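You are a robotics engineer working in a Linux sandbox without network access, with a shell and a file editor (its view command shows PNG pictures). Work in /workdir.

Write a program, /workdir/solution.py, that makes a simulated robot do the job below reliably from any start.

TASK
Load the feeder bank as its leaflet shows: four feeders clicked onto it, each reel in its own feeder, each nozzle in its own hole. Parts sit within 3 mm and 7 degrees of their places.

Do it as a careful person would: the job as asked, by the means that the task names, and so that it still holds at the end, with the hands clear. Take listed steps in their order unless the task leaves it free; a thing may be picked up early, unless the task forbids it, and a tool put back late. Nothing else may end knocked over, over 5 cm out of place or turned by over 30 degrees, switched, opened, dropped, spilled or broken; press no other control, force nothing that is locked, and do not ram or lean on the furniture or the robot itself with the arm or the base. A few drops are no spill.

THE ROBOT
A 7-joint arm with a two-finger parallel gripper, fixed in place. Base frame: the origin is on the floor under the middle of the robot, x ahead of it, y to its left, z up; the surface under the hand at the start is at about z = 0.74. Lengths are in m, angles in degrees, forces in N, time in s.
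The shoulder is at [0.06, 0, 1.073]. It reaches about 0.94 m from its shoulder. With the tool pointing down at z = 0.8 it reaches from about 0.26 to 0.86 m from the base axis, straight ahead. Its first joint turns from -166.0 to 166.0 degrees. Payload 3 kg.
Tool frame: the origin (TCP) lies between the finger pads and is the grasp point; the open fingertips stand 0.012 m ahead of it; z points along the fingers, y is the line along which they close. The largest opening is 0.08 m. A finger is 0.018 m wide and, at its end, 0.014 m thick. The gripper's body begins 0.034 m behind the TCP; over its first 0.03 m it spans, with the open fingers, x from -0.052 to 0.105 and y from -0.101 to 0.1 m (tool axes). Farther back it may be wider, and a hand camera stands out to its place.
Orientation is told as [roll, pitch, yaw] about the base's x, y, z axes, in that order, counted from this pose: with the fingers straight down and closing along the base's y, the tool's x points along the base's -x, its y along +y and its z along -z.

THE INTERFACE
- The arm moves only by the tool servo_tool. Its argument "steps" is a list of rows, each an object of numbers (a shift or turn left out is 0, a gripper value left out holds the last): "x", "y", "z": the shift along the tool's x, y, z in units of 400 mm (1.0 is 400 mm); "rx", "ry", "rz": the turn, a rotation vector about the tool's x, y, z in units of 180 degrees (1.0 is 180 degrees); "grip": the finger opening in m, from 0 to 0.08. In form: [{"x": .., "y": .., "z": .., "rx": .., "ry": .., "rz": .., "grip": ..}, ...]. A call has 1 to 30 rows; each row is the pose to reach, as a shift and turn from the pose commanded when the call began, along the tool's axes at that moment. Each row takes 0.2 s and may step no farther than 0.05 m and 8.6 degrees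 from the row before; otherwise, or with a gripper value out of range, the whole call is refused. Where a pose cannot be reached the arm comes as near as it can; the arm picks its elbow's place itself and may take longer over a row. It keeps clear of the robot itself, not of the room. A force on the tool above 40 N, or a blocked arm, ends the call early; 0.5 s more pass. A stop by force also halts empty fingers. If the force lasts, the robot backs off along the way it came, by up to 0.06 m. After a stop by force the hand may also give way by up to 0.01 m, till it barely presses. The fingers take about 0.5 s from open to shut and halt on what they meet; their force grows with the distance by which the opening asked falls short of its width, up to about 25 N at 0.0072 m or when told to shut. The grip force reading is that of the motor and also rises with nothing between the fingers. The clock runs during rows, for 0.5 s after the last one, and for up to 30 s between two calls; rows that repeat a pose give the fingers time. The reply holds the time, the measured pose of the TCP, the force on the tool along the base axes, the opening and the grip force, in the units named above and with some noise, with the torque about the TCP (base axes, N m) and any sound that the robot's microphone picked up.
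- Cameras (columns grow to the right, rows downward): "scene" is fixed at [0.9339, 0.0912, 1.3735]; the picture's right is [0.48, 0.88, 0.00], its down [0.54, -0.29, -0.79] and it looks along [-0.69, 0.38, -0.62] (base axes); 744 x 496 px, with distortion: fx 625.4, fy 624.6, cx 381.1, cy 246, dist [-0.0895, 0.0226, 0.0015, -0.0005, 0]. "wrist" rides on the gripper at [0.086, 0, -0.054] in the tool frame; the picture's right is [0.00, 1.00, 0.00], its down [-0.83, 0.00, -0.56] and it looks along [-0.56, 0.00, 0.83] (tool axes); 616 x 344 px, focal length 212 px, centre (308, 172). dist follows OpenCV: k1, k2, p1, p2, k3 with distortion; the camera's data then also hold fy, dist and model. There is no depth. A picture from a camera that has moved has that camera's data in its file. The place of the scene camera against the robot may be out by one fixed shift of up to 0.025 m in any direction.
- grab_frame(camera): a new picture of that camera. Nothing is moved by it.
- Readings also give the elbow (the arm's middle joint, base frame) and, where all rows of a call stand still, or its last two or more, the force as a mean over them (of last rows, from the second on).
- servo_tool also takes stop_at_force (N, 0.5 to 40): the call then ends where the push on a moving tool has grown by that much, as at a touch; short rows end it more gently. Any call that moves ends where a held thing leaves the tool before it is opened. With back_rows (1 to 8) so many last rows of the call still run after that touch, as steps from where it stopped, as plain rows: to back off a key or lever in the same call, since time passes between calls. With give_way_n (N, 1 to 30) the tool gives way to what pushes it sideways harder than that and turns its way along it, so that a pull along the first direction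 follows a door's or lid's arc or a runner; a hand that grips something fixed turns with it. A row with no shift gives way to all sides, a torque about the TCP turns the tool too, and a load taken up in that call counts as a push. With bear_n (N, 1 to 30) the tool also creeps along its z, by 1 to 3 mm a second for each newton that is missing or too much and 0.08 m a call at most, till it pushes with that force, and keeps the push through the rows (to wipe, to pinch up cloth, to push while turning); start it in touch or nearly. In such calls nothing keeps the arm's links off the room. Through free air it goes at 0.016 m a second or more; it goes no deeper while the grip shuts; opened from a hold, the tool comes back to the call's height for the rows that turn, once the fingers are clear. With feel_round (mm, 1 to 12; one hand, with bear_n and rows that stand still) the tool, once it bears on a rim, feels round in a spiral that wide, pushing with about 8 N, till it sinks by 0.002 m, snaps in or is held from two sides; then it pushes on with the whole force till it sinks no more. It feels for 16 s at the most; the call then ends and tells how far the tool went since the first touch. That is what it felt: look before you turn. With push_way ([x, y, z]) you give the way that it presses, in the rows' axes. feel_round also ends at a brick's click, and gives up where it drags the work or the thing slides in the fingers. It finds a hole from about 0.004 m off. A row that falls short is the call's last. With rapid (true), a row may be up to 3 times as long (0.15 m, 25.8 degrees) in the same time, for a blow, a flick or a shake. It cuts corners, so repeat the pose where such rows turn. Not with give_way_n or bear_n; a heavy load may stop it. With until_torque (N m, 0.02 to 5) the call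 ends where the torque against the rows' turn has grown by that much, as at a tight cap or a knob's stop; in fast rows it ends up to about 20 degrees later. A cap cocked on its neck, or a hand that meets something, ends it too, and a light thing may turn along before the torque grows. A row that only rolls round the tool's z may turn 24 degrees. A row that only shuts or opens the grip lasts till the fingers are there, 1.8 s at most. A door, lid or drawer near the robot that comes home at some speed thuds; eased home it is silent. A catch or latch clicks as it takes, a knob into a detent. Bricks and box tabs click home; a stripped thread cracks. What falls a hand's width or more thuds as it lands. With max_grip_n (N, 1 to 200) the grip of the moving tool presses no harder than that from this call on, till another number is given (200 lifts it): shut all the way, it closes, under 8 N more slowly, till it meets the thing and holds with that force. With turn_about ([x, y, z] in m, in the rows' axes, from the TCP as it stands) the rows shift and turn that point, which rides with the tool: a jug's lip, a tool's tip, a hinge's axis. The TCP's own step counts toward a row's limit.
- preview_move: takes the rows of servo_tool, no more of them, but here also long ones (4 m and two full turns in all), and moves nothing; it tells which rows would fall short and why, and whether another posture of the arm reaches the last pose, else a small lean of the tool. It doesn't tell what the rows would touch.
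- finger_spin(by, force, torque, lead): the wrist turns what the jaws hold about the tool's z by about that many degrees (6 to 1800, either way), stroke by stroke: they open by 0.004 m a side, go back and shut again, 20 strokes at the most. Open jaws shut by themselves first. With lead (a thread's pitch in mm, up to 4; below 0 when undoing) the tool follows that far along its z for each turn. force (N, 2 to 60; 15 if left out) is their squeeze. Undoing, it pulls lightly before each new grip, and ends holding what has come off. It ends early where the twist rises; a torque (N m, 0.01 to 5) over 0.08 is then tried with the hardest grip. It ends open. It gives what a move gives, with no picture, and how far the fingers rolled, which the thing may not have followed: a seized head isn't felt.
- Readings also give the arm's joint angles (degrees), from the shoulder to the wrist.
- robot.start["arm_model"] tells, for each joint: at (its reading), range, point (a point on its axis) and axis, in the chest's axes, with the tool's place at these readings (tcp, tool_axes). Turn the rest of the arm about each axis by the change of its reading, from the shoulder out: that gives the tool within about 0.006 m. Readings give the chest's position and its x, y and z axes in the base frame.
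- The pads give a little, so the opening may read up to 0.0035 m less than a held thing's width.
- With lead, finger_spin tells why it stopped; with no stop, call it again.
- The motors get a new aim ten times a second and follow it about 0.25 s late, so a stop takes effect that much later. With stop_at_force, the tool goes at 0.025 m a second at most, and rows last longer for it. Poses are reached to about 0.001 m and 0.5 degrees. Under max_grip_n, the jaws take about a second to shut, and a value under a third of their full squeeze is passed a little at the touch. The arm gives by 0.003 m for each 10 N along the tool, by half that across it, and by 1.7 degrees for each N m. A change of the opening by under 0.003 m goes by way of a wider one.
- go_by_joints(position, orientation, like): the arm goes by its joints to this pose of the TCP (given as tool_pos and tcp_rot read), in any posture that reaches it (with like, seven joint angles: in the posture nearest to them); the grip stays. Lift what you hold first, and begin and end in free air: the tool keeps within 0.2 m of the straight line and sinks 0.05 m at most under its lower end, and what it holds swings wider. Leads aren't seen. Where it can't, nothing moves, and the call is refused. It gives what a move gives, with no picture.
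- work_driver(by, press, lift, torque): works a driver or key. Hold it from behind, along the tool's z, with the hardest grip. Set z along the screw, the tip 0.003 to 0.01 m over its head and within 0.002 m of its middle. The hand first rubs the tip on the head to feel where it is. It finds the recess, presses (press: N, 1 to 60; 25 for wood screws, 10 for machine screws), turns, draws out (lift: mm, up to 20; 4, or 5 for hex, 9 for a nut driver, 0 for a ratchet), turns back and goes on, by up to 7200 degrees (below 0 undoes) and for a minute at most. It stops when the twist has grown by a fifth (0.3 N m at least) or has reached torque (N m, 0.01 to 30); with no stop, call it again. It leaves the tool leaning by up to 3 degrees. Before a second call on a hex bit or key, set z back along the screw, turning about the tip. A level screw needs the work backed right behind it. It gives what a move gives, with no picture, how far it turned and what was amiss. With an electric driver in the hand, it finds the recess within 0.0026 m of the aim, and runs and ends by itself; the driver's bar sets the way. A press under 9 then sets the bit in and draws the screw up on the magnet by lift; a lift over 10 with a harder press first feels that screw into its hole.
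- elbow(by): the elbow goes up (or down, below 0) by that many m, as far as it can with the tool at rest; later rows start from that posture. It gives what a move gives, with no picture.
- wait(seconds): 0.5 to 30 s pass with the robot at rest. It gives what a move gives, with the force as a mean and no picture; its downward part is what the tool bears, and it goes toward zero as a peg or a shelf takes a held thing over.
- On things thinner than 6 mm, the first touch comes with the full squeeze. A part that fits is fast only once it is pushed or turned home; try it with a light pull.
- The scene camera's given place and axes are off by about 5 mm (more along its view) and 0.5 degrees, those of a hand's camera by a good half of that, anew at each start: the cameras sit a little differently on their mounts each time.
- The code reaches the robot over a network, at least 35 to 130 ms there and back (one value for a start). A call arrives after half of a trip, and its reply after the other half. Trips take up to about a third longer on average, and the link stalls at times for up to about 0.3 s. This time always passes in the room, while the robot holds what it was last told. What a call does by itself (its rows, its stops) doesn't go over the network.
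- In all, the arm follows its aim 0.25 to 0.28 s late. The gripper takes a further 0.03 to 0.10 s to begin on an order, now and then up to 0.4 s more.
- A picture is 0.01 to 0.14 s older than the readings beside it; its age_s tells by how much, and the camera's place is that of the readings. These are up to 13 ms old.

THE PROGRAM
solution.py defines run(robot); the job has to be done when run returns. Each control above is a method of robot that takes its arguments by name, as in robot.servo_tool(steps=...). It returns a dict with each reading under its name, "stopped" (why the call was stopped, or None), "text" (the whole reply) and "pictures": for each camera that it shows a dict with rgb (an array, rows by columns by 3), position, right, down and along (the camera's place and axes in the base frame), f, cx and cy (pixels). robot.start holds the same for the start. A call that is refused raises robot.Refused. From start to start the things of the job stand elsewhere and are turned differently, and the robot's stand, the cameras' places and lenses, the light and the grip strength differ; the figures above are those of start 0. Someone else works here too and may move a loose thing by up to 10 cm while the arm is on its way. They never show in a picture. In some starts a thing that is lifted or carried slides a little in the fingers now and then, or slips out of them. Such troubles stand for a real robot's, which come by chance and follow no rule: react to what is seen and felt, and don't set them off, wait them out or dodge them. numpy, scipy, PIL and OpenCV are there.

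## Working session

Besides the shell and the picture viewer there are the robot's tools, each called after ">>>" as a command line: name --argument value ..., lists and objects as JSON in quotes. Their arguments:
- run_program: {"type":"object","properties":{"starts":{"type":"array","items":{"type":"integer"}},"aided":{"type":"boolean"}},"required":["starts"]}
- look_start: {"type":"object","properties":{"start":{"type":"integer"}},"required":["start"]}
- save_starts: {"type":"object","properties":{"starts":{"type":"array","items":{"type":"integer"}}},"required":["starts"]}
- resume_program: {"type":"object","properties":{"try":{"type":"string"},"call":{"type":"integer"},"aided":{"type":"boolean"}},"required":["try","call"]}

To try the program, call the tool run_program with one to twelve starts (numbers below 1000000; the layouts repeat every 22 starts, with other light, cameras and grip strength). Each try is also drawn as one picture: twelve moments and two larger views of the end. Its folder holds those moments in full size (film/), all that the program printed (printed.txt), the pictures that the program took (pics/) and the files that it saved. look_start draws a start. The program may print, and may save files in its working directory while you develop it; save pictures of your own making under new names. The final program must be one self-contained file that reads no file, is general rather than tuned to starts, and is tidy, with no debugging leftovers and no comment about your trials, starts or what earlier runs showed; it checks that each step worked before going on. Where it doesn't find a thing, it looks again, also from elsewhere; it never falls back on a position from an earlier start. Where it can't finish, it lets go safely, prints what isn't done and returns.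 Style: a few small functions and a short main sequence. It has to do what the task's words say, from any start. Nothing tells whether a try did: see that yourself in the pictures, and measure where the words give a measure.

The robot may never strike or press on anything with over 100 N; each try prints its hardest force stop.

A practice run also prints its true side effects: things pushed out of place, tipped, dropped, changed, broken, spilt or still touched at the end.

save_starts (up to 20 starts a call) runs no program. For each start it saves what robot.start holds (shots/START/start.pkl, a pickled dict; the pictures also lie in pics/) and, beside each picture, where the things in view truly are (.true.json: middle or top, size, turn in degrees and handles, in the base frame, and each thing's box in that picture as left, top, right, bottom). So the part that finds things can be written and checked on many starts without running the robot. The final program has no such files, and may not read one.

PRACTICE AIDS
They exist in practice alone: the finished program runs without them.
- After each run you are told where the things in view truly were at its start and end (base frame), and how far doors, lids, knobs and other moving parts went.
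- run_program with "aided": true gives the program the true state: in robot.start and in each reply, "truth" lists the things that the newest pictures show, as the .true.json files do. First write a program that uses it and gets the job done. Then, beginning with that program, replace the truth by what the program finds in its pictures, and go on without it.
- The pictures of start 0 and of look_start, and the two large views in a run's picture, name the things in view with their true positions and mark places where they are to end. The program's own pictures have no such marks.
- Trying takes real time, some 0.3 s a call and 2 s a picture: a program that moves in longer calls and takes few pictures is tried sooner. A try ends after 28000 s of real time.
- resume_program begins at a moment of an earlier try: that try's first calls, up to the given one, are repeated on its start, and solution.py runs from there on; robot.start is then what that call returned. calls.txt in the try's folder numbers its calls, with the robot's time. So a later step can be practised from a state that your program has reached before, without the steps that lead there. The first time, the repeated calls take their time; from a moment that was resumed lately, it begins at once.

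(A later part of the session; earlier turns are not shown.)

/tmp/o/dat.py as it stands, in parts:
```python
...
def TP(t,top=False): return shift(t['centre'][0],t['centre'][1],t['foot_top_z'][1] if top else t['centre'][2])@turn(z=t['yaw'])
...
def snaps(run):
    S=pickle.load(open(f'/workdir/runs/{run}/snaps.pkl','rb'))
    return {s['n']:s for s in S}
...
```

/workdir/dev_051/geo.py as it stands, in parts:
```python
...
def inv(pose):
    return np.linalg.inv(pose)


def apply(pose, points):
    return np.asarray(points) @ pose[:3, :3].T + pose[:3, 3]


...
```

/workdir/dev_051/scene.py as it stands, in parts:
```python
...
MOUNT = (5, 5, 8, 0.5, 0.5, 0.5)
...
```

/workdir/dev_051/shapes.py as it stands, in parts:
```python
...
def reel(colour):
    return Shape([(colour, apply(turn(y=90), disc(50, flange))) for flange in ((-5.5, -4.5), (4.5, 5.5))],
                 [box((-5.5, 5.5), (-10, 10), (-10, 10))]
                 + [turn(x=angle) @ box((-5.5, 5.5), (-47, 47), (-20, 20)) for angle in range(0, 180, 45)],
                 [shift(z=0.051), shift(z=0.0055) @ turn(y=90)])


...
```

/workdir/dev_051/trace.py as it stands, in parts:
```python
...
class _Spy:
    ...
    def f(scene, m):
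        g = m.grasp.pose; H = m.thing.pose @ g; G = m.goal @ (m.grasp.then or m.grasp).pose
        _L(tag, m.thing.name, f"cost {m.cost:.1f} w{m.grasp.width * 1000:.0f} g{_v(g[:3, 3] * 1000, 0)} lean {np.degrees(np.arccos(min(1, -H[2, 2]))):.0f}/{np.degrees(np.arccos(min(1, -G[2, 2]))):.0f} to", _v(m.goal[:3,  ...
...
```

>>> run_program --starts '[86,87,88,89,90,91,92,93,94,95,96]'

```text
start 86: the program ran to its end; ended at 547 s after 520 calls; force stops 0; side effects: none; picture: runs/051_start86/film.png
truly, at the start (base frame, m): feeder bank middle [0.316, 0.505, 0.751], turned 11.0 degrees; mini reel middle [0.524, 0.595, 0.793], turned -1.0 degrees; mini reel middle [0.456, 0.596, 0.793], turned -1.0 degrees; mini reel middle [0.558, 0.595, 0.793], turned -1.0 degrees; mini reel middle [0.49, 0.595, 0.793], turned -1.0 degrees; placer nozzle middle [0.469, 0.677, 0.756], turned 130.0 degrees; placer nozzle middle [0.605, 0.498, 0.756], turned -94.0 degrees; tape feeder middle [0.075, 0.525, 0.772], turned 5.0 degrees; tape feeder middle [0.109, 0.528, 0.772], turned 5.0 degrees; tape feeder middle [0.143, 0.53, 0.772], turned 5.0 degrees; tape feeder middle [0.12, 0.684, 0.749], turned -158.0 degrees; reel stand middle [0.507, 0.564, 0.751], turned -1.0 degrees; feeder stand middle [0.126, 0.529, 0.746], turned 5.0 degrees; feeder bank leaflet middle [0.334, 0.801, 0.873], turned -1.0 degrees
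truly, at the end (base frame, m): feeder bank middle [0.315, 0.504, 0.751], turned 11.0 degrees; mini reel middle [0.256, 0.527, 0.824], turned 11.0 degrees; mini reel middle [0.292, 0.534, 0.824], turned 11.0 degrees; mini reel middle [0.327, 0.54, 0.824], turned 11.0 degrees; mini reel middle [0.362, 0.547, 0.824], turned 11.0 degrees; placer nozzle middle [0.307, 0.422, 0.768], turned 139.0 degrees; placer nozzle middle [0.354, 0.432, 0.768], turned -176.0 degrees; tape feeder middle [0.26, 0.507, 0.781], turned 11.0 degrees; tape feeder middle [0.366, 0.528, 0.781], turned 11.0 degrees; tape feeder middle [0.33, 0.521, 0.781], turned 11.0 degrees; tape feeder middle [0.295, 0.514, 0.781], turned 11.0 degrees; reel stand middle [0.507, 0.564, 0.751], turned -1.0 degrees
The bank is loaded.

start 87: the program ran to its end; ended at 686 s after 594 calls; force stops 0; side effects: none; picture: runs/051_start87/film.png
truly, at the start (base frame, m): feeder bank middle [0.475, 0.483, 0.751], turned 0.0 degrees; mini reel middle [0.665, 0.498, 0.793], turned 0.0 degrees; mini reel middle [0.597, 0.498, 0.793], turned 0.0 degrees; mini reel middle [0.699, 0.498, 0.793], turned 0.0 degrees; mini reel middle [0.631, 0.498, 0.793], turned 0.0 degrees; placer nozzle middle [0.735, 0.411, 0.756], turned -15.0 degrees; placer nozzle middle [0.629, 0.365, 0.756], turned -101.0 degrees; tape feeder middle [0.366, 0.301, 0.749], turned 61.0 degrees; tape feeder middle [0.289, 0.49, 0.772], turned 2.0 degrees; tape feeder middle [0.323, 0.491, 0.772], turned 2.0 degrees; tape feeder middle [0.357, 0.492, 0.772], turned 2.0 degrees; reel stand middle [0.648, 0.467, 0.751], turned 0.0 degrees; feeder stand middle [0.306, 0.491, 0.746], turned 2.0 degrees
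truly, at the end (base frame, m): feeder bank middle [0.475, 0.482, 0.751], turned 0.0 degrees; mini reel middle [0.422, 0.515, 0.824], turned 0.0 degrees; mini reel middle [0.457, 0.515, 0.824], turned -1.0 degrees; mini reel middle [0.493, 0.515, 0.824], turned 0.0 degrees; mini reel middle [0.529, 0.515, 0.824], turned 0.0 degrees; placer nozzle middle [0.451, 0.403, 0.768], turned 90.0 degrees; placer nozzle middle [0.499, 0.403, 0.768], turned -100.0 degrees; tape feeder middle [0.457, 0.495, 0.781], turned 0.0 degrees; tape feeder middle [0.493, 0.495, 0.781], turned 0.0 degrees; tape feeder middle [0.421, 0.495, 0.781], turned 0.0 degrees; tape feeder middle [0.529, 0.495, 0.781], turned 0.0 degrees; reel stand middle [0.648, 0.467, 0.751], turned 0.0 degrees
Looking again: the feeder is not between the fingers.
The bank is loaded.

start 88: the program ran to its end; ended at 523 s after 492 calls; force stops 0; side effects: none; picture: runs/051_start88/film.png
truly, at the start (base frame, m): feeder bank middle [0.365, 0.507, 0.751], turned 0.0 degrees; mini reel middle [0.594, 0.543, 0.793], turned 8.0 degrees; mini reel middle [0.527, 0.534, 0.793], turned 8.0 degrees; mini reel middle [0.628, 0.547, 0.793], turned 8.0 degrees; mini reel middle [0.56, 0.538, 0.793], turned 8.0 degrees; placer nozzle middle [0.603, 0.409, 0.756], turned 84.0 degrees; placer nozzle middle [0.326, 0.628, 0.756], turned 79.0 degrees; tape feeder middle [0.148, 0.395, 0.772], turned -1.0 degrees; tape feeder middle [0.182, 0.394, 0.772], turned -1.0 degrees; tape feeder middle [0.216, 0.394, 0.772], turned -1.0 degrees; tape feeder middle [0.25, 0.393, 0.772], turned -1.0 degrees
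truly, at the end (base frame, m): feeder bank middle [0.364, 0.507, 0.751], turned 0.0 degrees; mini reel middle [0.311, 0.54, 0.824], turned 0.0 degrees; mini reel middle [0.347, 0.54, 0.824], turned 0.0 degrees; mini reel middle [0.383, 0.54, 0.824], turned 0.0 degrees; mini reel middle [0.418, 0.54, 0.824], turned 0.0 degrees; placer nozzle middle [0.341, 0.428, 0.768], turned 99.0 degrees; placer nozzle middle [0.389, 0.428, 0.768], turned 52.0 degrees; tape feeder middle [0.418, 0.52, 0.781], turned 0.0 degrees; tape feeder middle [0.31, 0.52, 0.781], turned 0.0 degrees; tape feeder middle [0.346, 0.52, 0.781], turned 0.0 degrees; tape feeder middle [0.382, 0.52, 0.781], turned 0.0 degrees; reel stand middle [0.581, 0.51, 0.751], turned 8.0 degrees; thumb nut middle [0.934, 0.505, 0.83], turned 0.0 degrees
The bank is loaded.

start 89: the program ran to its end; ended at 621 s after 578 calls; force stops 0; side effects: none; picture: runs/051_start89/film.png
truly, at the start (base frame, m): feeder bank middle [0.612, 0.143, 0.751], turned -42.0 degrees; mini reel middle [0.77, -0.011, 0.793], turned -39.0 degrees; mini reel middle [0.717, 0.031, 0.793], turned -39.0 degrees; mini reel middle [0.797, -0.032, 0.793], turned -39.0 degrees; mini reel middle [0.744, 0.01, 0.793], turned -39.0 degrees; placer nozzle middle [0.859, 0.04, 0.756], turned -168.0 degrees; placer nozzle middle [0.578, -0.054, 0.756], turned 102.0 degrees; tape feeder middle [0.429, 0.314, 0.772], turned -45.0 degrees; tape feeder middle [0.363, 0.16, 0.749], turned -143.0 degrees; tape feeder middle [0.477, 0.266, 0.772], turned -45.0 degrees; tape feeder middle [0.502, 0.03, 0.749], turned -117.0 degrees; reel stand middle [0.738, -0.025, 0.751], turned -39.0 degrees
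truly, at the end (base frame, m): feeder bank middle [0.612, 0.143, 0.751], turned -42.0 degrees; mini reel middle [0.595, 0.204, 0.824], turned -42.0 degrees; mini reel middle [0.621, 0.18, 0.824], turned -42.0 degrees; mini reel middle [0.648, 0.155, 0.824], turned -42.0 degrees; mini reel middle [0.675, 0.131, 0.824], turned -42.0 degrees; placer nozzle middle [0.541, 0.101, 0.768], turned 169.0 degrees; placer nozzle middle [0.577, 0.068, 0.768], turned 61.0 degrees; tape feeder middle [0.661, 0.116, 0.781], turned -42.0 degrees; tape feeder middle [0.634, 0.141, 0.781], turned -42.0 degrees; tape feeder middle [0.581, 0.189, 0.781], turned -42.0 degrees; tape feeder middle [0.607, 0.165, 0.781], turned -42.0 degrees; reel stand middle [0.738, -0.025, 0.751], turned -39.0 degrees; thumb nut middle [0.982, -0.268, 0.83], turned -45.0 degrees; finger guard middle [1.008, -0.293, 0.818], turned -45.0 degrees; feeder bank leaflet middle [0.752, 0.307, 0.873], turned -45.0 degrees; drive fan middle [1.008, -0.293, 0.805], turned -45.0 degrees
The bank is loaded.

start 90: the program ran to its end; ended at 628 s after 595 calls; force stops 0; side effects: none; picture: runs/051_start90/film.png
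truly, at the start (base frame, m): feeder bank middle [0.38, 0.504, 0.751], turned 178.0 degrees; mini reel middle [0.571, 0.467, 0.793], turned -2.0 degrees; mini reel middle [0.504, 0.469, 0.793], turned -2.0 degrees; mini reel middle [0.605, 0.465, 0.793], turned -2.0 degrees; mini reel middle [0.538, 0.468, 0.793], turned -2.0 degrees; placer nozzle middle [0.271, 0.481, 0.756], turned 19.0 degrees; placer nozzle middle [0.68, 0.559, 0.756], turned -74.0 degrees; tape feeder middle [0.124, 0.544, 0.772], turned -5.0 degrees; tape feeder middle [0.207, 0.341, 0.749], turned -64.0 degrees; tape feeder middle [0.191, 0.538, 0.772], turned -5.0 degrees; tape feeder middle [0.225, 0.535, 0.772], turned -5.0 degrees; reel stand middle [0.553, 0.436, 0.751], turned -2.0 degrees
truly, at the end (base frame, m): feeder bank middle [0.38, 0.504, 0.751], turned 178.0 degrees; mini reel middle [0.433, 0.466, 0.824], turned -2.0 degrees; mini reel middle [0.396, 0.467, 0.824], turned -2.0 degrees; mini reel middle [0.36, 0.468, 0.824], turned -2.0 degrees; mini reel middle [0.325, 0.47, 0.824], turned -2.0 degrees; placer nozzle middle [0.407, 0.583, 0.768], turned 164.0 degrees; placer nozzle middle [0.359, 0.584, 0.768], turned 89.0 degrees; tape feeder middle [0.362, 0.492, 0.781], turned 178.0 degrees; tape feeder middle [0.398, 0.491, 0.781], turned 178.0 degrees; tape feeder middle [0.434, 0.49, 0.781], turned 178.0 degrees; tape feeder middle [0.326, 0.493, 0.781], turned 178.0 degrees; reel stand middle [0.551, 0.436, 0.751], turned -1.0 degrees
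The bank is loaded.

start 91: the program ran to its end; ended at 507 s after 465 calls; force stops 0; side effects: none; picture: runs/051_start91/film.png
truly, at the start (base frame, m): feeder bank middle [0.627, 0.027, 0.751], turned -44.0 degrees; mini reel middle [0.787, -0.083, 0.793], turned -45.0 degrees; mini reel middle [0.739, -0.035, 0.793], turned -45.0 degrees; mini reel middle [0.811, -0.107, 0.793], turned -45.0 degrees; mini reel middle [0.763, -0.059, 0.793], turned -45.0 degrees; placer nozzle middle [0.64, -0.166, 0.756], turned 99.0 degrees; placer nozzle middle [0.794, 0.023, 0.756], turned 112.0 degrees; tape feeder middle [0.406, 0.173, 0.772], turned -50.0 degrees; tape feeder middle [0.428, 0.147, 0.772], turned -50.0 degrees; tape feeder middle [0.45, 0.121, 0.772], turned -50.0 degrees; tape feeder middle [0.472, 0.095, 0.772], turned -50.0 degrees; feeder stand middle [0.439, 0.134, 0.746], turned -50.0 degrees; feeder bank leaflet middle [0.788, 0.201, 0.873], turned -45.0 degrees
truly, at the end (base frame, m): feeder bank middle [0.626, 0.028, 0.751], turned -44.0 degrees; mini reel middle [0.611, 0.089, 0.824], turned -44.0 degrees; mini reel middle [0.636, 0.064, 0.824], turned -44.0 degrees; mini reel middle [0.662, 0.039, 0.824], turned -44.0 degrees; mini reel middle [0.688, 0.014, 0.824], turned -44.0 degrees; placer nozzle middle [0.554, -0.012, 0.768], turned 9.0 degrees; placer nozzle middle [0.588, -0.046, 0.768], turned 128.0 degrees; tape feeder middle [0.674, -0.001, 0.781], turned -44.0 degrees; tape feeder middle [0.596, 0.075, 0.781], turned -45.0 degrees; tape feeder middle [0.622, 0.05, 0.781], turned -44.0 degrees; tape feeder middle [0.648, 0.025, 0.781], turned -44.0 degrees; reel stand middle [0.753, -0.093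, 0.751], turned -45.0 degrees
The bank is loaded.

start 92: the program ran to its end; ended at 517 s after 492 calls; force stops 0; side effects: none; picture: runs/051_start92/film.png
truly, at the start (base frame, m): feeder bank middle [0.403, 0.452, 0.751], turned 127.0 degrees; mini reel middle [0.61, 0.377, 0.793], turned -45.0 degrees; mini reel middle [0.562, 0.425, 0.793], turned -45.0 degrees; mini reel middle [0.634, 0.353, 0.793], turned -45.0 degrees; mini reel middle [0.586, 0.401, 0.793], turned -45.0 degrees; placer nozzle middle [0.559, 0.227, 0.756], turned -5.0 degrees; placer nozzle middle [0.692, 0.367, 0.756], turned 140.0 degrees; tape feeder middle [0.278, 0.675, 0.772], turned -43.0 degrees; tape feeder middle [0.303, 0.652, 0.772], turned -43.0 degrees; tape feeder middle [0.327, 0.628, 0.772], turned -43.0 degrees; tape feeder middle [0.352, 0.605, 0.772], turned -43.0 degrees; reel stand middle [0.576, 0.367, 0.751], turned -45.0 degrees
truly, at the end (base frame, m): feeder bank middle [0.404, 0.451, 0.751], turned 127.0 degrees; mini reel middle [0.407, 0.386, 0.824], turned -53.0 degrees; mini reel middle [0.385, 0.415, 0.824], turned -53.0 degrees; mini reel middle [0.363, 0.444, 0.824], turned -53.0 degrees; mini reel middle [0.341, 0.472, 0.824], turned -53.0 degrees; placer nozzle middle [0.481, 0.48, 0.768], turned -143.0 degrees; placer nozzle middle [0.452, 0.518, 0.768], turned -124.0 degrees; tape feeder middle [0.361, 0.486, 0.781], turned 127.0 degrees; tape feeder middle [0.426, 0.4, 0.781], turned 127.0 degrees; tape feeder middle [0.382, 0.458, 0.781], turned 127.0 degrees; tape feeder middle [0.404, 0.429, 0.781], turned 127.0 degrees; reel stand middle [0.576, 0.367, 0.751], turned -45.0 degrees; feeder bank leaflet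 middle [0.621, 0.623, 0.873], turned -43.0 degrees; thumb nut middle [0.841, 0.086, 0.83], turned -45.0 degrees
The bank is loaded.

start 93: the program ran to its end; ended at 586 s after 518 calls; force stops 0; side effects: none; picture: runs/051_start93/film.png
truly, at the start (base frame, m): feeder bank middle [0.461, 0.489, 0.751], turned -2.0 degrees; mini reel middle [0.666, 0.471, 0.793], turned -4.0 degrees; mini reel middle [0.598, 0.475, 0.793], turned -4.0 degrees; mini reel middle [0.7, 0.468, 0.793], turned -4.0 degrees; mini reel middle [0.632, 0.473, 0.793], turned -4.0 degrees; placer nozzle middle [0.556, 0.305, 0.756], turned -151.0 degrees; placer nozzle middle [0.766, 0.497, 0.756], turned 139.0 degrees; tape feeder middle [0.194, 0.306, 0.749], turned -56.0 degrees; tape feeder middle [0.265, 0.476, 0.772], turned 0.0 degrees; tape feeder middle [0.299, 0.476, 0.772], turned 0.0 degrees; tape feeder middle [0.333, 0.477, 0.772], turned 0.0 degrees; reel stand middle [0.647, 0.44, 0.751], turned -4.0 degrees
truly, at the end (base frame, m): feeder bank middle [0.461, 0.489, 0.751], turned -2.0 degrees; mini reel middle [0.408, 0.524, 0.824], turned -1.0 degrees; mini reel middle [0.444, 0.523, 0.824], turned -1.0 degrees; mini reel middle [0.48, 0.522, 0.824], turned -1.0 degrees; mini reel middle [0.515, 0.521, 0.824], turned -2.0 degrees; placer nozzle middle [0.435, 0.411, 0.768], turned -17.0 degrees; placer nozzle middle [0.482, 0.41, 0.768], turned -133.0 degrees; tape feeder middle [0.443, 0.503, 0.781], turned -2.0 degrees; tape feeder middle [0.479, 0.502, 0.781], turned -2.0 degrees; tape feeder middle [0.407, 0.504, 0.781], turned -1.0 degrees; tape feeder middle [0.515, 0.501, 0.781], turned -2.0 degrees; reel stand middle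 [0.647, 0.44, 0.751], turned -4.0 degrees
The bank is loaded.

start 94: the program ran to its end; ended at 511 s after 492 calls; force stops 0; side effects: none; picture: runs/051_start94/film.png
truly, at the start (base frame, m): feeder bank middle [0.366, 0.469, 0.751], turned 8.0 degrees; mini reel middle [0.568, 0.563, 0.793], turned -4.0 degrees; mini reel middle [0.5, 0.567, 0.793], turned -4.0 degrees; mini reel middle [0.602, 0.561, 0.793], turned -4.0 degrees; mini reel middle [0.534, 0.565, 0.793], turned -4.0 degrees; placer nozzle middle [0.348, 0.624, 0.756], turned -71.0 degrees; placer nozzle middle [0.481, 0.408, 0.756], turned 177.0 degrees; tape feeder middle [0.111, 0.539, 0.772], turned 2.0 degrees; tape feeder middle [0.145, 0.54, 0.772], turned 2.0 degrees; tape feeder middle [0.179, 0.541, 0.772], turned 2.0 degrees; tape feeder middle [0.213, 0.542, 0.772], turned 2.0 degrees; feeder stand middle [0.162, 0.54, 0.746], turned 2.0 degrees; feeder bank leaflet middle [0.35, 0.751, 0.873], turned -1.0 degrees
truly, at the end (base frame, m): feeder bank middle [0.365, 0.468, 0.751], turned 9.0 degrees; mini reel middle [0.307, 0.493, 0.824], turned 8.0 degrees; mini reel middle [0.343, 0.498, 0.824], turned 8.0 degrees; mini reel middle [0.379, 0.504, 0.824], turned 8.0 degrees; mini reel middle [0.414, 0.509, 0.824], turned 8.0 degrees; placer nozzle middle [0.354, 0.387, 0.768], turned 159.0 degrees; placer nozzle middle [0.401, 0.394, 0.768], turned 111.0 degrees; tape feeder middle [0.417, 0.489, 0.781], turned 9.0 degrees; tape feeder middle [0.31, 0.473, 0.781], turned 8.0 degrees; tape feeder middle [0.381, 0.484, 0.781], turned 8.0 degrees; tape feeder middle [0.346, 0.478, 0.781], turned 8.0 degrees; reel stand middle [0.549, 0.533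, 0.751], turned -4.0 degrees
The bank is loaded.

start 95: the program ran to its end; ended at 623 s after 551 calls; force stops 0; side effects: none; picture: runs/051_start95/film.png
truly, at the start (base frame, m): feeder bank middle [0.384, 0.494, 0.751], turned -38.0 degrees; mini reel middle [0.5, 0.292, 0.793], turned -51.0 degrees; mini reel middle [0.458, 0.345, 0.793], turned -51.0 degrees; mini reel middle [0.521, 0.265, 0.793], turned -51.0 degrees; mini reel middle [0.479, 0.318, 0.793], turned -51.0 degrees; placer nozzle middle [0.227, 0.463, 0.756], turned -125.0 degrees; placer nozzle middle [0.636, 0.358, 0.756], turned 59.0 degrees; tape feeder middle [0.24, 0.676, 0.772], turned -49.0 degrees; tape feeder middle [0.084, 0.57, 0.749], turned 165.0 degrees; tape feeder middle [0.285, 0.625, 0.772], turned -49.0 degrees; tape feeder middle [0.307, 0.599, 0.772], turned -49.0 degrees; reel stand middle [0.465, 0.285, 0.751], turned -51.0 degrees
truly, at the end (base frame, m): feeder bank middle [0.384, 0.493, 0.751], turned -38.0 degrees; mini reel middle [0.361, 0.552, 0.824], turned -38.0 degrees; mini reel middle [0.39, 0.53, 0.824], turned -38.0 degrees; mini reel middle [0.418, 0.508, 0.824], turned -38.0 degrees; mini reel middle [0.447, 0.486, 0.824], turned -38.0 degrees; placer nozzle middle [0.316, 0.445, 0.768], turned 62.0 degrees; placer nozzle middle [0.354, 0.416, 0.768], turned 156.0 degrees; tape feeder middle [0.406, 0.492, 0.781], turned -38.0 degrees; tape feeder middle [0.377, 0.514, 0.781], turned -38.0 degrees; tape feeder middle [0.349, 0.536, 0.781], turned -38.0 degrees; tape feeder middle [0.434, 0.47, 0.781], turned -38.0 degrees; feeder bank leaflet middle [0.54, 0.66, 0.873], turned -45.0 degrees; reel stand middle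 [0.465, 0.285, 0.751], turned -51.0 degrees; thumb nut middle [0.77, 0.086, 0.83], turned -45.0 degrees
Looking again: the feeder is not between the fingers.
The bank is loaded.

start 96: the program ran to its end; ended at 626 s after 592 calls; force stops 0; side effects: none; picture: runs/051_start96/film.png
truly, at the start (base frame, m): feeder bank middle [0.599, 0.017, 0.751], turned -36.0 degrees; mini reel middle [0.803, -0.094, 0.793], turned -16.0 degrees; mini reel middle [0.738, -0.075, 0.793], turned -16.0 degrees; mini reel middle [0.836, -0.103, 0.793], turned -16.0 degrees; mini reel middle [0.77, -0.085, 0.793], turned -16.0 degrees; placer nozzle middle [0.823, -0.238, 0.756], turned -63.0 degrees; placer nozzle middle [0.574, -0.146, 0.756], turned -38.0 degrees; tape feeder middle [0.464, 0.208, 0.772], turned -45.0 degrees; tape feeder middle [0.488, 0.184, 0.772], turned -45.0 degrees; tape feeder middle [0.399, 0.212, 0.749], turned -40.0 degrees; tape feeder middle [0.536, 0.136, 0.772], turned -45.0 degrees
truly, at the end (base frame, m): feeder bank middle [0.599, 0.016, 0.751], turned -36.0 degrees; mini reel middle [0.575, 0.075, 0.824], turned -36.0 degrees; mini reel middle [0.603, 0.054, 0.824], turned -36.0 degrees; mini reel middle [0.633, 0.033, 0.824], turned -36.0 degrees; mini reel middle [0.662, 0.012, 0.824], turned -36.0 degrees; placer nozzle middle [0.533, -0.034, 0.768], turned -49.0 degrees; placer nozzle middle [0.572, -0.062, 0.768], turned -46.0 degrees; tape feeder middle [0.563, 0.058, 0.781], turned -36.0 degrees; tape feeder middle [0.621, 0.016, 0.781], turned -36.0 degrees; tape feeder middle [0.65, -0.005, 0.781], turned -36.0 degrees; tape feeder middle [0.592, 0.037, 0.781], turned -36.0 degrees; reel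 stand middle [0.779, -0.119, 0.751], turned -16.0 degrees; thumb nut middle [1.018, -0.374, 0.83], turned -45.0 degrees
The bank is loaded.
```

```bash
cd /workdir; grep -h FRAME runs/051_start86/log.txt | cut -c1-300; grep -c "FRAME.*heard" runs/051_*/log.txt | grep -v ':0'; grep 'TROUBLE\|PUSH\|SEARCH \|thud' runs/051_*/log.txt | cut -c1-190; cat > t64.py <<'EOF'
from dat import *
allend=[]
for r in sorted(glob.glob('runs/04[789]_*')+glob.glob('runs/050_*')+glob.glob('runs/031_*')+glob.glob('runs/039_*')):
    try: S=snaps(r[5:])
    except Exception as e: print(r,'x'); continue
    L=open(r+'/log.txt').read().splitlines(); out=[]
    for l in L:
        m=re.match(r'\s*(\d+).*MOUNT (\w+) reel.*lean (\S+)',l)
        if not m: continue
        ns=[n for n in S if n>int(m.group(1))][:3]; row=[]
        for n in ns:
            s=S[n]; P=[p for nm,p in s['things'] if nm==m.group(2)+' reel']; ts=[t for t in s['truth'] if t['name']=='mini reel']
            if P and ts: t=min(ts,key=lambda t:np.linalg.norm(t['centre']-P[0][:3,3])); row.append(str(t['tilt']))
        out.append(m.group(2)[0]+':'+'>'.join(row))
    last=[[t['tilt'] for t in s['truth'] if t['name']=='mini reel' and t['centre'][2]>.82] for s in S.values()]
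    print(r[5:],*out,'END',[l for l in last if len(l)==4][-1:])
print([t for t in S[max(S)]['truth'] if t['name']=='mini reel'][:1])
EOF
python3 t64.py
```

```text
   6    5.4 FRAME ['stopped', 'text', 'taken', 'pictures'] []
runs/051_start87/log.txt:  59   92.3 TROUBLE set_aside the feeder is not between the fingers ['set_aside', 'put_down', 'lower', 'enter', 'creep', 'jump', 'note']
runs/051_start87/log.txt:  82  119.2 SEARCH feeder [548 292 856] missing [] ['0.44', '0.40', '0.39', '0.64'] cpu46
runs/051_start95/log.txt: 179  221.1 TROUBLE pick the feeder is not between the fingers ['pick', 'slide', 'note']
runs/051_start95/log.txt: 199  245.4 SEARCH feeder [285 624 783] missing [] ['0.51', '0.51', '0.51', '0.50'] cpu32
031_start52 w:1>1>3 b:1>1>3 y:1>1>3 r:1 END []
031_start53 w:1>1>3 b:1>1>2 y:1>1>3 r:1>1>3 END [[2, 3, 3, 3]]
031_start54 w:1>1>4 b:1>1>3 y:1>1>4 r:1>1>3 END [[3, 4, 3, 4]]
031_start55 w:1>1>2 b:1>1>4 y:1>1>5 r:1>1>4 END [[4, 2, 4, 5]]
031_start56 w:1>1>5 b:1>1>3 y:1>1>4 r:1>1>4 END [[3, 5, 4, 4]]
031_start57 w:1>1>5 b:1>1>5 y:1>1>5 r:1>1>4 END [[5, 5, 4, 5]]
031_start58 w:1>1>4 b:1>1>2 y:1>1>3 r:1>1>2 END [[2, 4, 2, 3]]
031_start59 w:1>1>3 b:1>1>3 y:1>1>5 r:1>1>2 END [[3, 3, 3, 5]]
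031_start60 w:1>1>3 b:1>1>2 y:1>1>3 r:1>1>2 END [[2, 3, 2, 3]]
031_start61 w:1>1>2 b:1>1>3 y:1>1>2 r:1>1>4 END [[3, 2, 4, 3]]
031_start62 w:1>1>3 b:1>1>3 y:1>1>4 r:1>1>2 END [[3, 5, 2, 4]]
031_start63 w:1>1>3 b:1>1>5 y:1>1>4 r:1>1>5 END [[5, 3, 5, 4]]
039_start74 w:1 END []
039_start75 w:1 w:5>5>6 b:1>1>5 y:1>1>2 r:1>1>2 END [[5, 6, 2, 2]]
039_start76 END []
039_start77 END []
039_start78 w:1>1>5 b:1>1>5 y:1>1>4 r:1 r:1>1>2 END [[5, 5, 2, 4]]
039_start79 w:1>1>6 b:1 END []
039_start80 END []
039_start81 w:1 END []
039_start82 END []
039_start83 w:1>1>2 b:1 b:5 END []
047_start76 w:1 w:0>1>1 b:1>1>2 y:1>1>3 r:1>1>3 END [[2, 1, 3, 3]]
047_start79 w:1>1>5 b:1 b:131>130>127 y:1>0>1 r:1>0>1 END [[127, 5, 2, 4]]
048_start74 END []
048_start75 w:1 w:3>3>5 b:1>1>4 y:1>1>3 r:1>1>2 END [[4, 5, 2, 3]]
048_start77 w:1>1>4 b:1>1>5 y:1 END []
048_start78 w:1>1>2 b:1>1>3 y:1>1>3 r:1 r:174>174>174 END [[4, 2, 174, 3]]
048_start80 END []
048_start81 w:1 w:2>3>3 b:1>1>1 y:1 r:1>1>2 END [[2, 3, 2, 3]]
048_start82 END []
048_start83 w:1>1>3 b:1 b:15>5>6 y:1>1>3 r:1>1>2 END [[6, 3, 2, 3]]
048_start84 w:1>1>4 b:1>1>3 y:1>1>2 r:1 r:16>16>17 END [[3, 4, 17, 2]]
048_start85 END []
049_start82 w:1>1>3 b:1 b:19>2>4 y:1>1>1 r:1 r:1>1>3 END [[4, 3, 3, 1]]
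049_start85 w:1 w:95>96>95 b:1>2>4 y:6>6>4 r:1>1>5 END [[5, 95, 5, 4]]
050_start85 w:1>1>3 b:1>1>5 y:1>1>4 r:1>1>3 END [[6, 3, 3, 4]]
[{'name': 'mini reel', 'centre': [0.598, 0.17, 0.825], 'size': [0.011, 0.1, 0.1], 'yaw': -44.0, 'tilt': 6, 'foot_top_z': [0.771, 0.88]}]
```

View /workdir/start0/pics/000_scene.png

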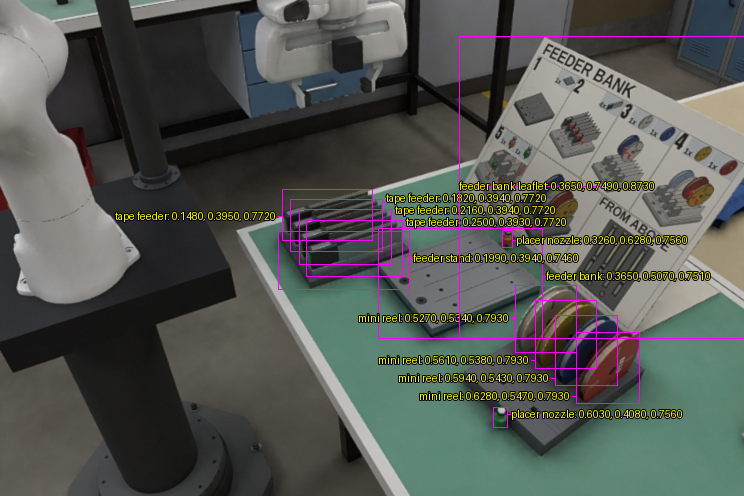

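```bash
cd /workdir; cat > t65.py <<'EOF'
from dat import *
for r in sorted(glob.glob('runs/031_*')+glob.glob('runs/049_*')):
    S=snaps(r[5:]); L=open(r+'/log.txt').read().splitlines(); out=[]
    for l in L:
        m=re.match(r'\s*(\d+).*MOUNT (\w+) reel.*lean (\S+)',l)
        if not m: continue
        ns=[n for n in S if n>int(m.group(1))][1:3]+[max(S)]; row=[]; P0=None
        for n in ns:
            s=S[n]; P=[p for nm,p in s['things'] if nm==m.group(2)+' reel'] or P0; P0=P; ts=[t for t in s['truth'] if t['name']=='mini reel']; fs=[t for t in s['truth'] if t['name']=='tape feeder']
            if P and ts and fs:
                t=min(ts,key=lambda t:np.linalg.norm(t['centre']-P[0][:3,3])); f=min(fs,key=lambda f:np.linalg.norm(np.subtract(f['centre'],t['centre'])))
                row.append(f"{apply(inv(TP(f)),t['centre'])[1]*1000:.1f}({t['tilt']})")
        out.append(m.group(2)[0]+':'+'>'.join(row))
    print(r[5:],*out)
EOF
python3 t65.py
```

```text
031_start52 w:22.8(1)>20.6(3)>20.6(3) b:21.4(1)>20.0(3)>20.0(3) y:22.8(1)>20.0(3)>20.0(3) r:
031_start53 w:22.7(1)>20.5(3)>20.5(3) b:21.9(1)>19.8(2)>19.8(2) y:21.2(1)>19.8(3)>19.8(3) r:21.2(1)>19.8(3)>19.8(3)
031_start54 w:23.1(1)>20.1(4)>20.1(4) b:23.1(1)>20.1(3)>20.1(3) y:22.1(1)>20.1(4)>20.1(4) r:22.1(1)>20.0(3)>20.0(3)
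031_start55 w:22.0(1)>20.0(2)>20.0(2) b:22.0(1)>20.0(4)>20.0(4) y:22.0(1)>20.0(5)>20.0(5) r:23.0(1)>20.0(4)>20.0(4)
031_start56 w:23.0(1)>21.0(5)>21.0(5) b:22.0(1)>20.0(3)>20.0(3) y:23.0(1)>20.0(4)>20.0(4) r:22.0(1)>20.0(4)>20.0(4)
031_start57 w:19.4(1)>23.5(5)>23.5(5) b:20.4(1)>23.5(5)>23.5(5) y:18.4(1)>23.5(5)>23.5(5) r:21.6(1)>23.7(4)>23.7(4)
031_start58 w:22.5(1)>20.2(4)>20.2(4) b:20.8(1)>20.2(2)>20.2(2) y:21.6(1)>20.2(3)>20.2(3) r:21.1(1)>20.2(2)>20.2(2)
031_start59 w:21.6(1)>20.2(3)>20.2(3) b:22.2(1)>20.0(3)>20.0(3) y:22.2(1)>20.0(5)>20.0(5) r:20.8(1)>20.8(2)>20.8(3)
031_start60 w:21.0(1)>20.0(3)>20.0(3) b:22.0(1)>20.0(2)>20.0(2) y:21.0(1)>20.0(3)>20.0(3) r:20.0(1)>20.0(2)>20.0(2)
031_start61 w:20.4(1)>19.4(2)>19.4(2) b:22.5(1)>20.2(3)>20.2(3) y:21.4(1)>20.4(2)>20.4(3) r:21.4(1)>20.2(4)>20.2(4)
031_start62 w:21.9(1)>20.5(3)>20.5(5) b:22.7(1)>20.6(3)>20.6(3) y:22.0(1)>20.6(4)>20.6(4) r:21.2(1)>20.5(2)>20.5(2)
031_start63 w:22.6(1)>20.5(3)>20.5(3) b:24.8(1)>20.5(5)>20.5(5) y:23.3(1)>19.8(4)>19.8(4) r:24.0(1)>21.2(5)>21.2(5)
049_start82 w:22.0(1)>21.0(3)>21.0(3) b:20.0(4) b:21.0(2)>20.0(4)>20.0(4) y:20.0(1)>20.0(1)>20.0(1) r:24.0(3) r:22.0(1)>24.0(3)>24.0(3)
049_start85 w: w:20.5(96)>21.2(95)>21.2(95) b:22.6(2)>20.5(4)>20.5(5) y:19.8(6)>20.5(4)>20.5(4) r:23.3(1)>19.8(5)>19.8(5)
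```

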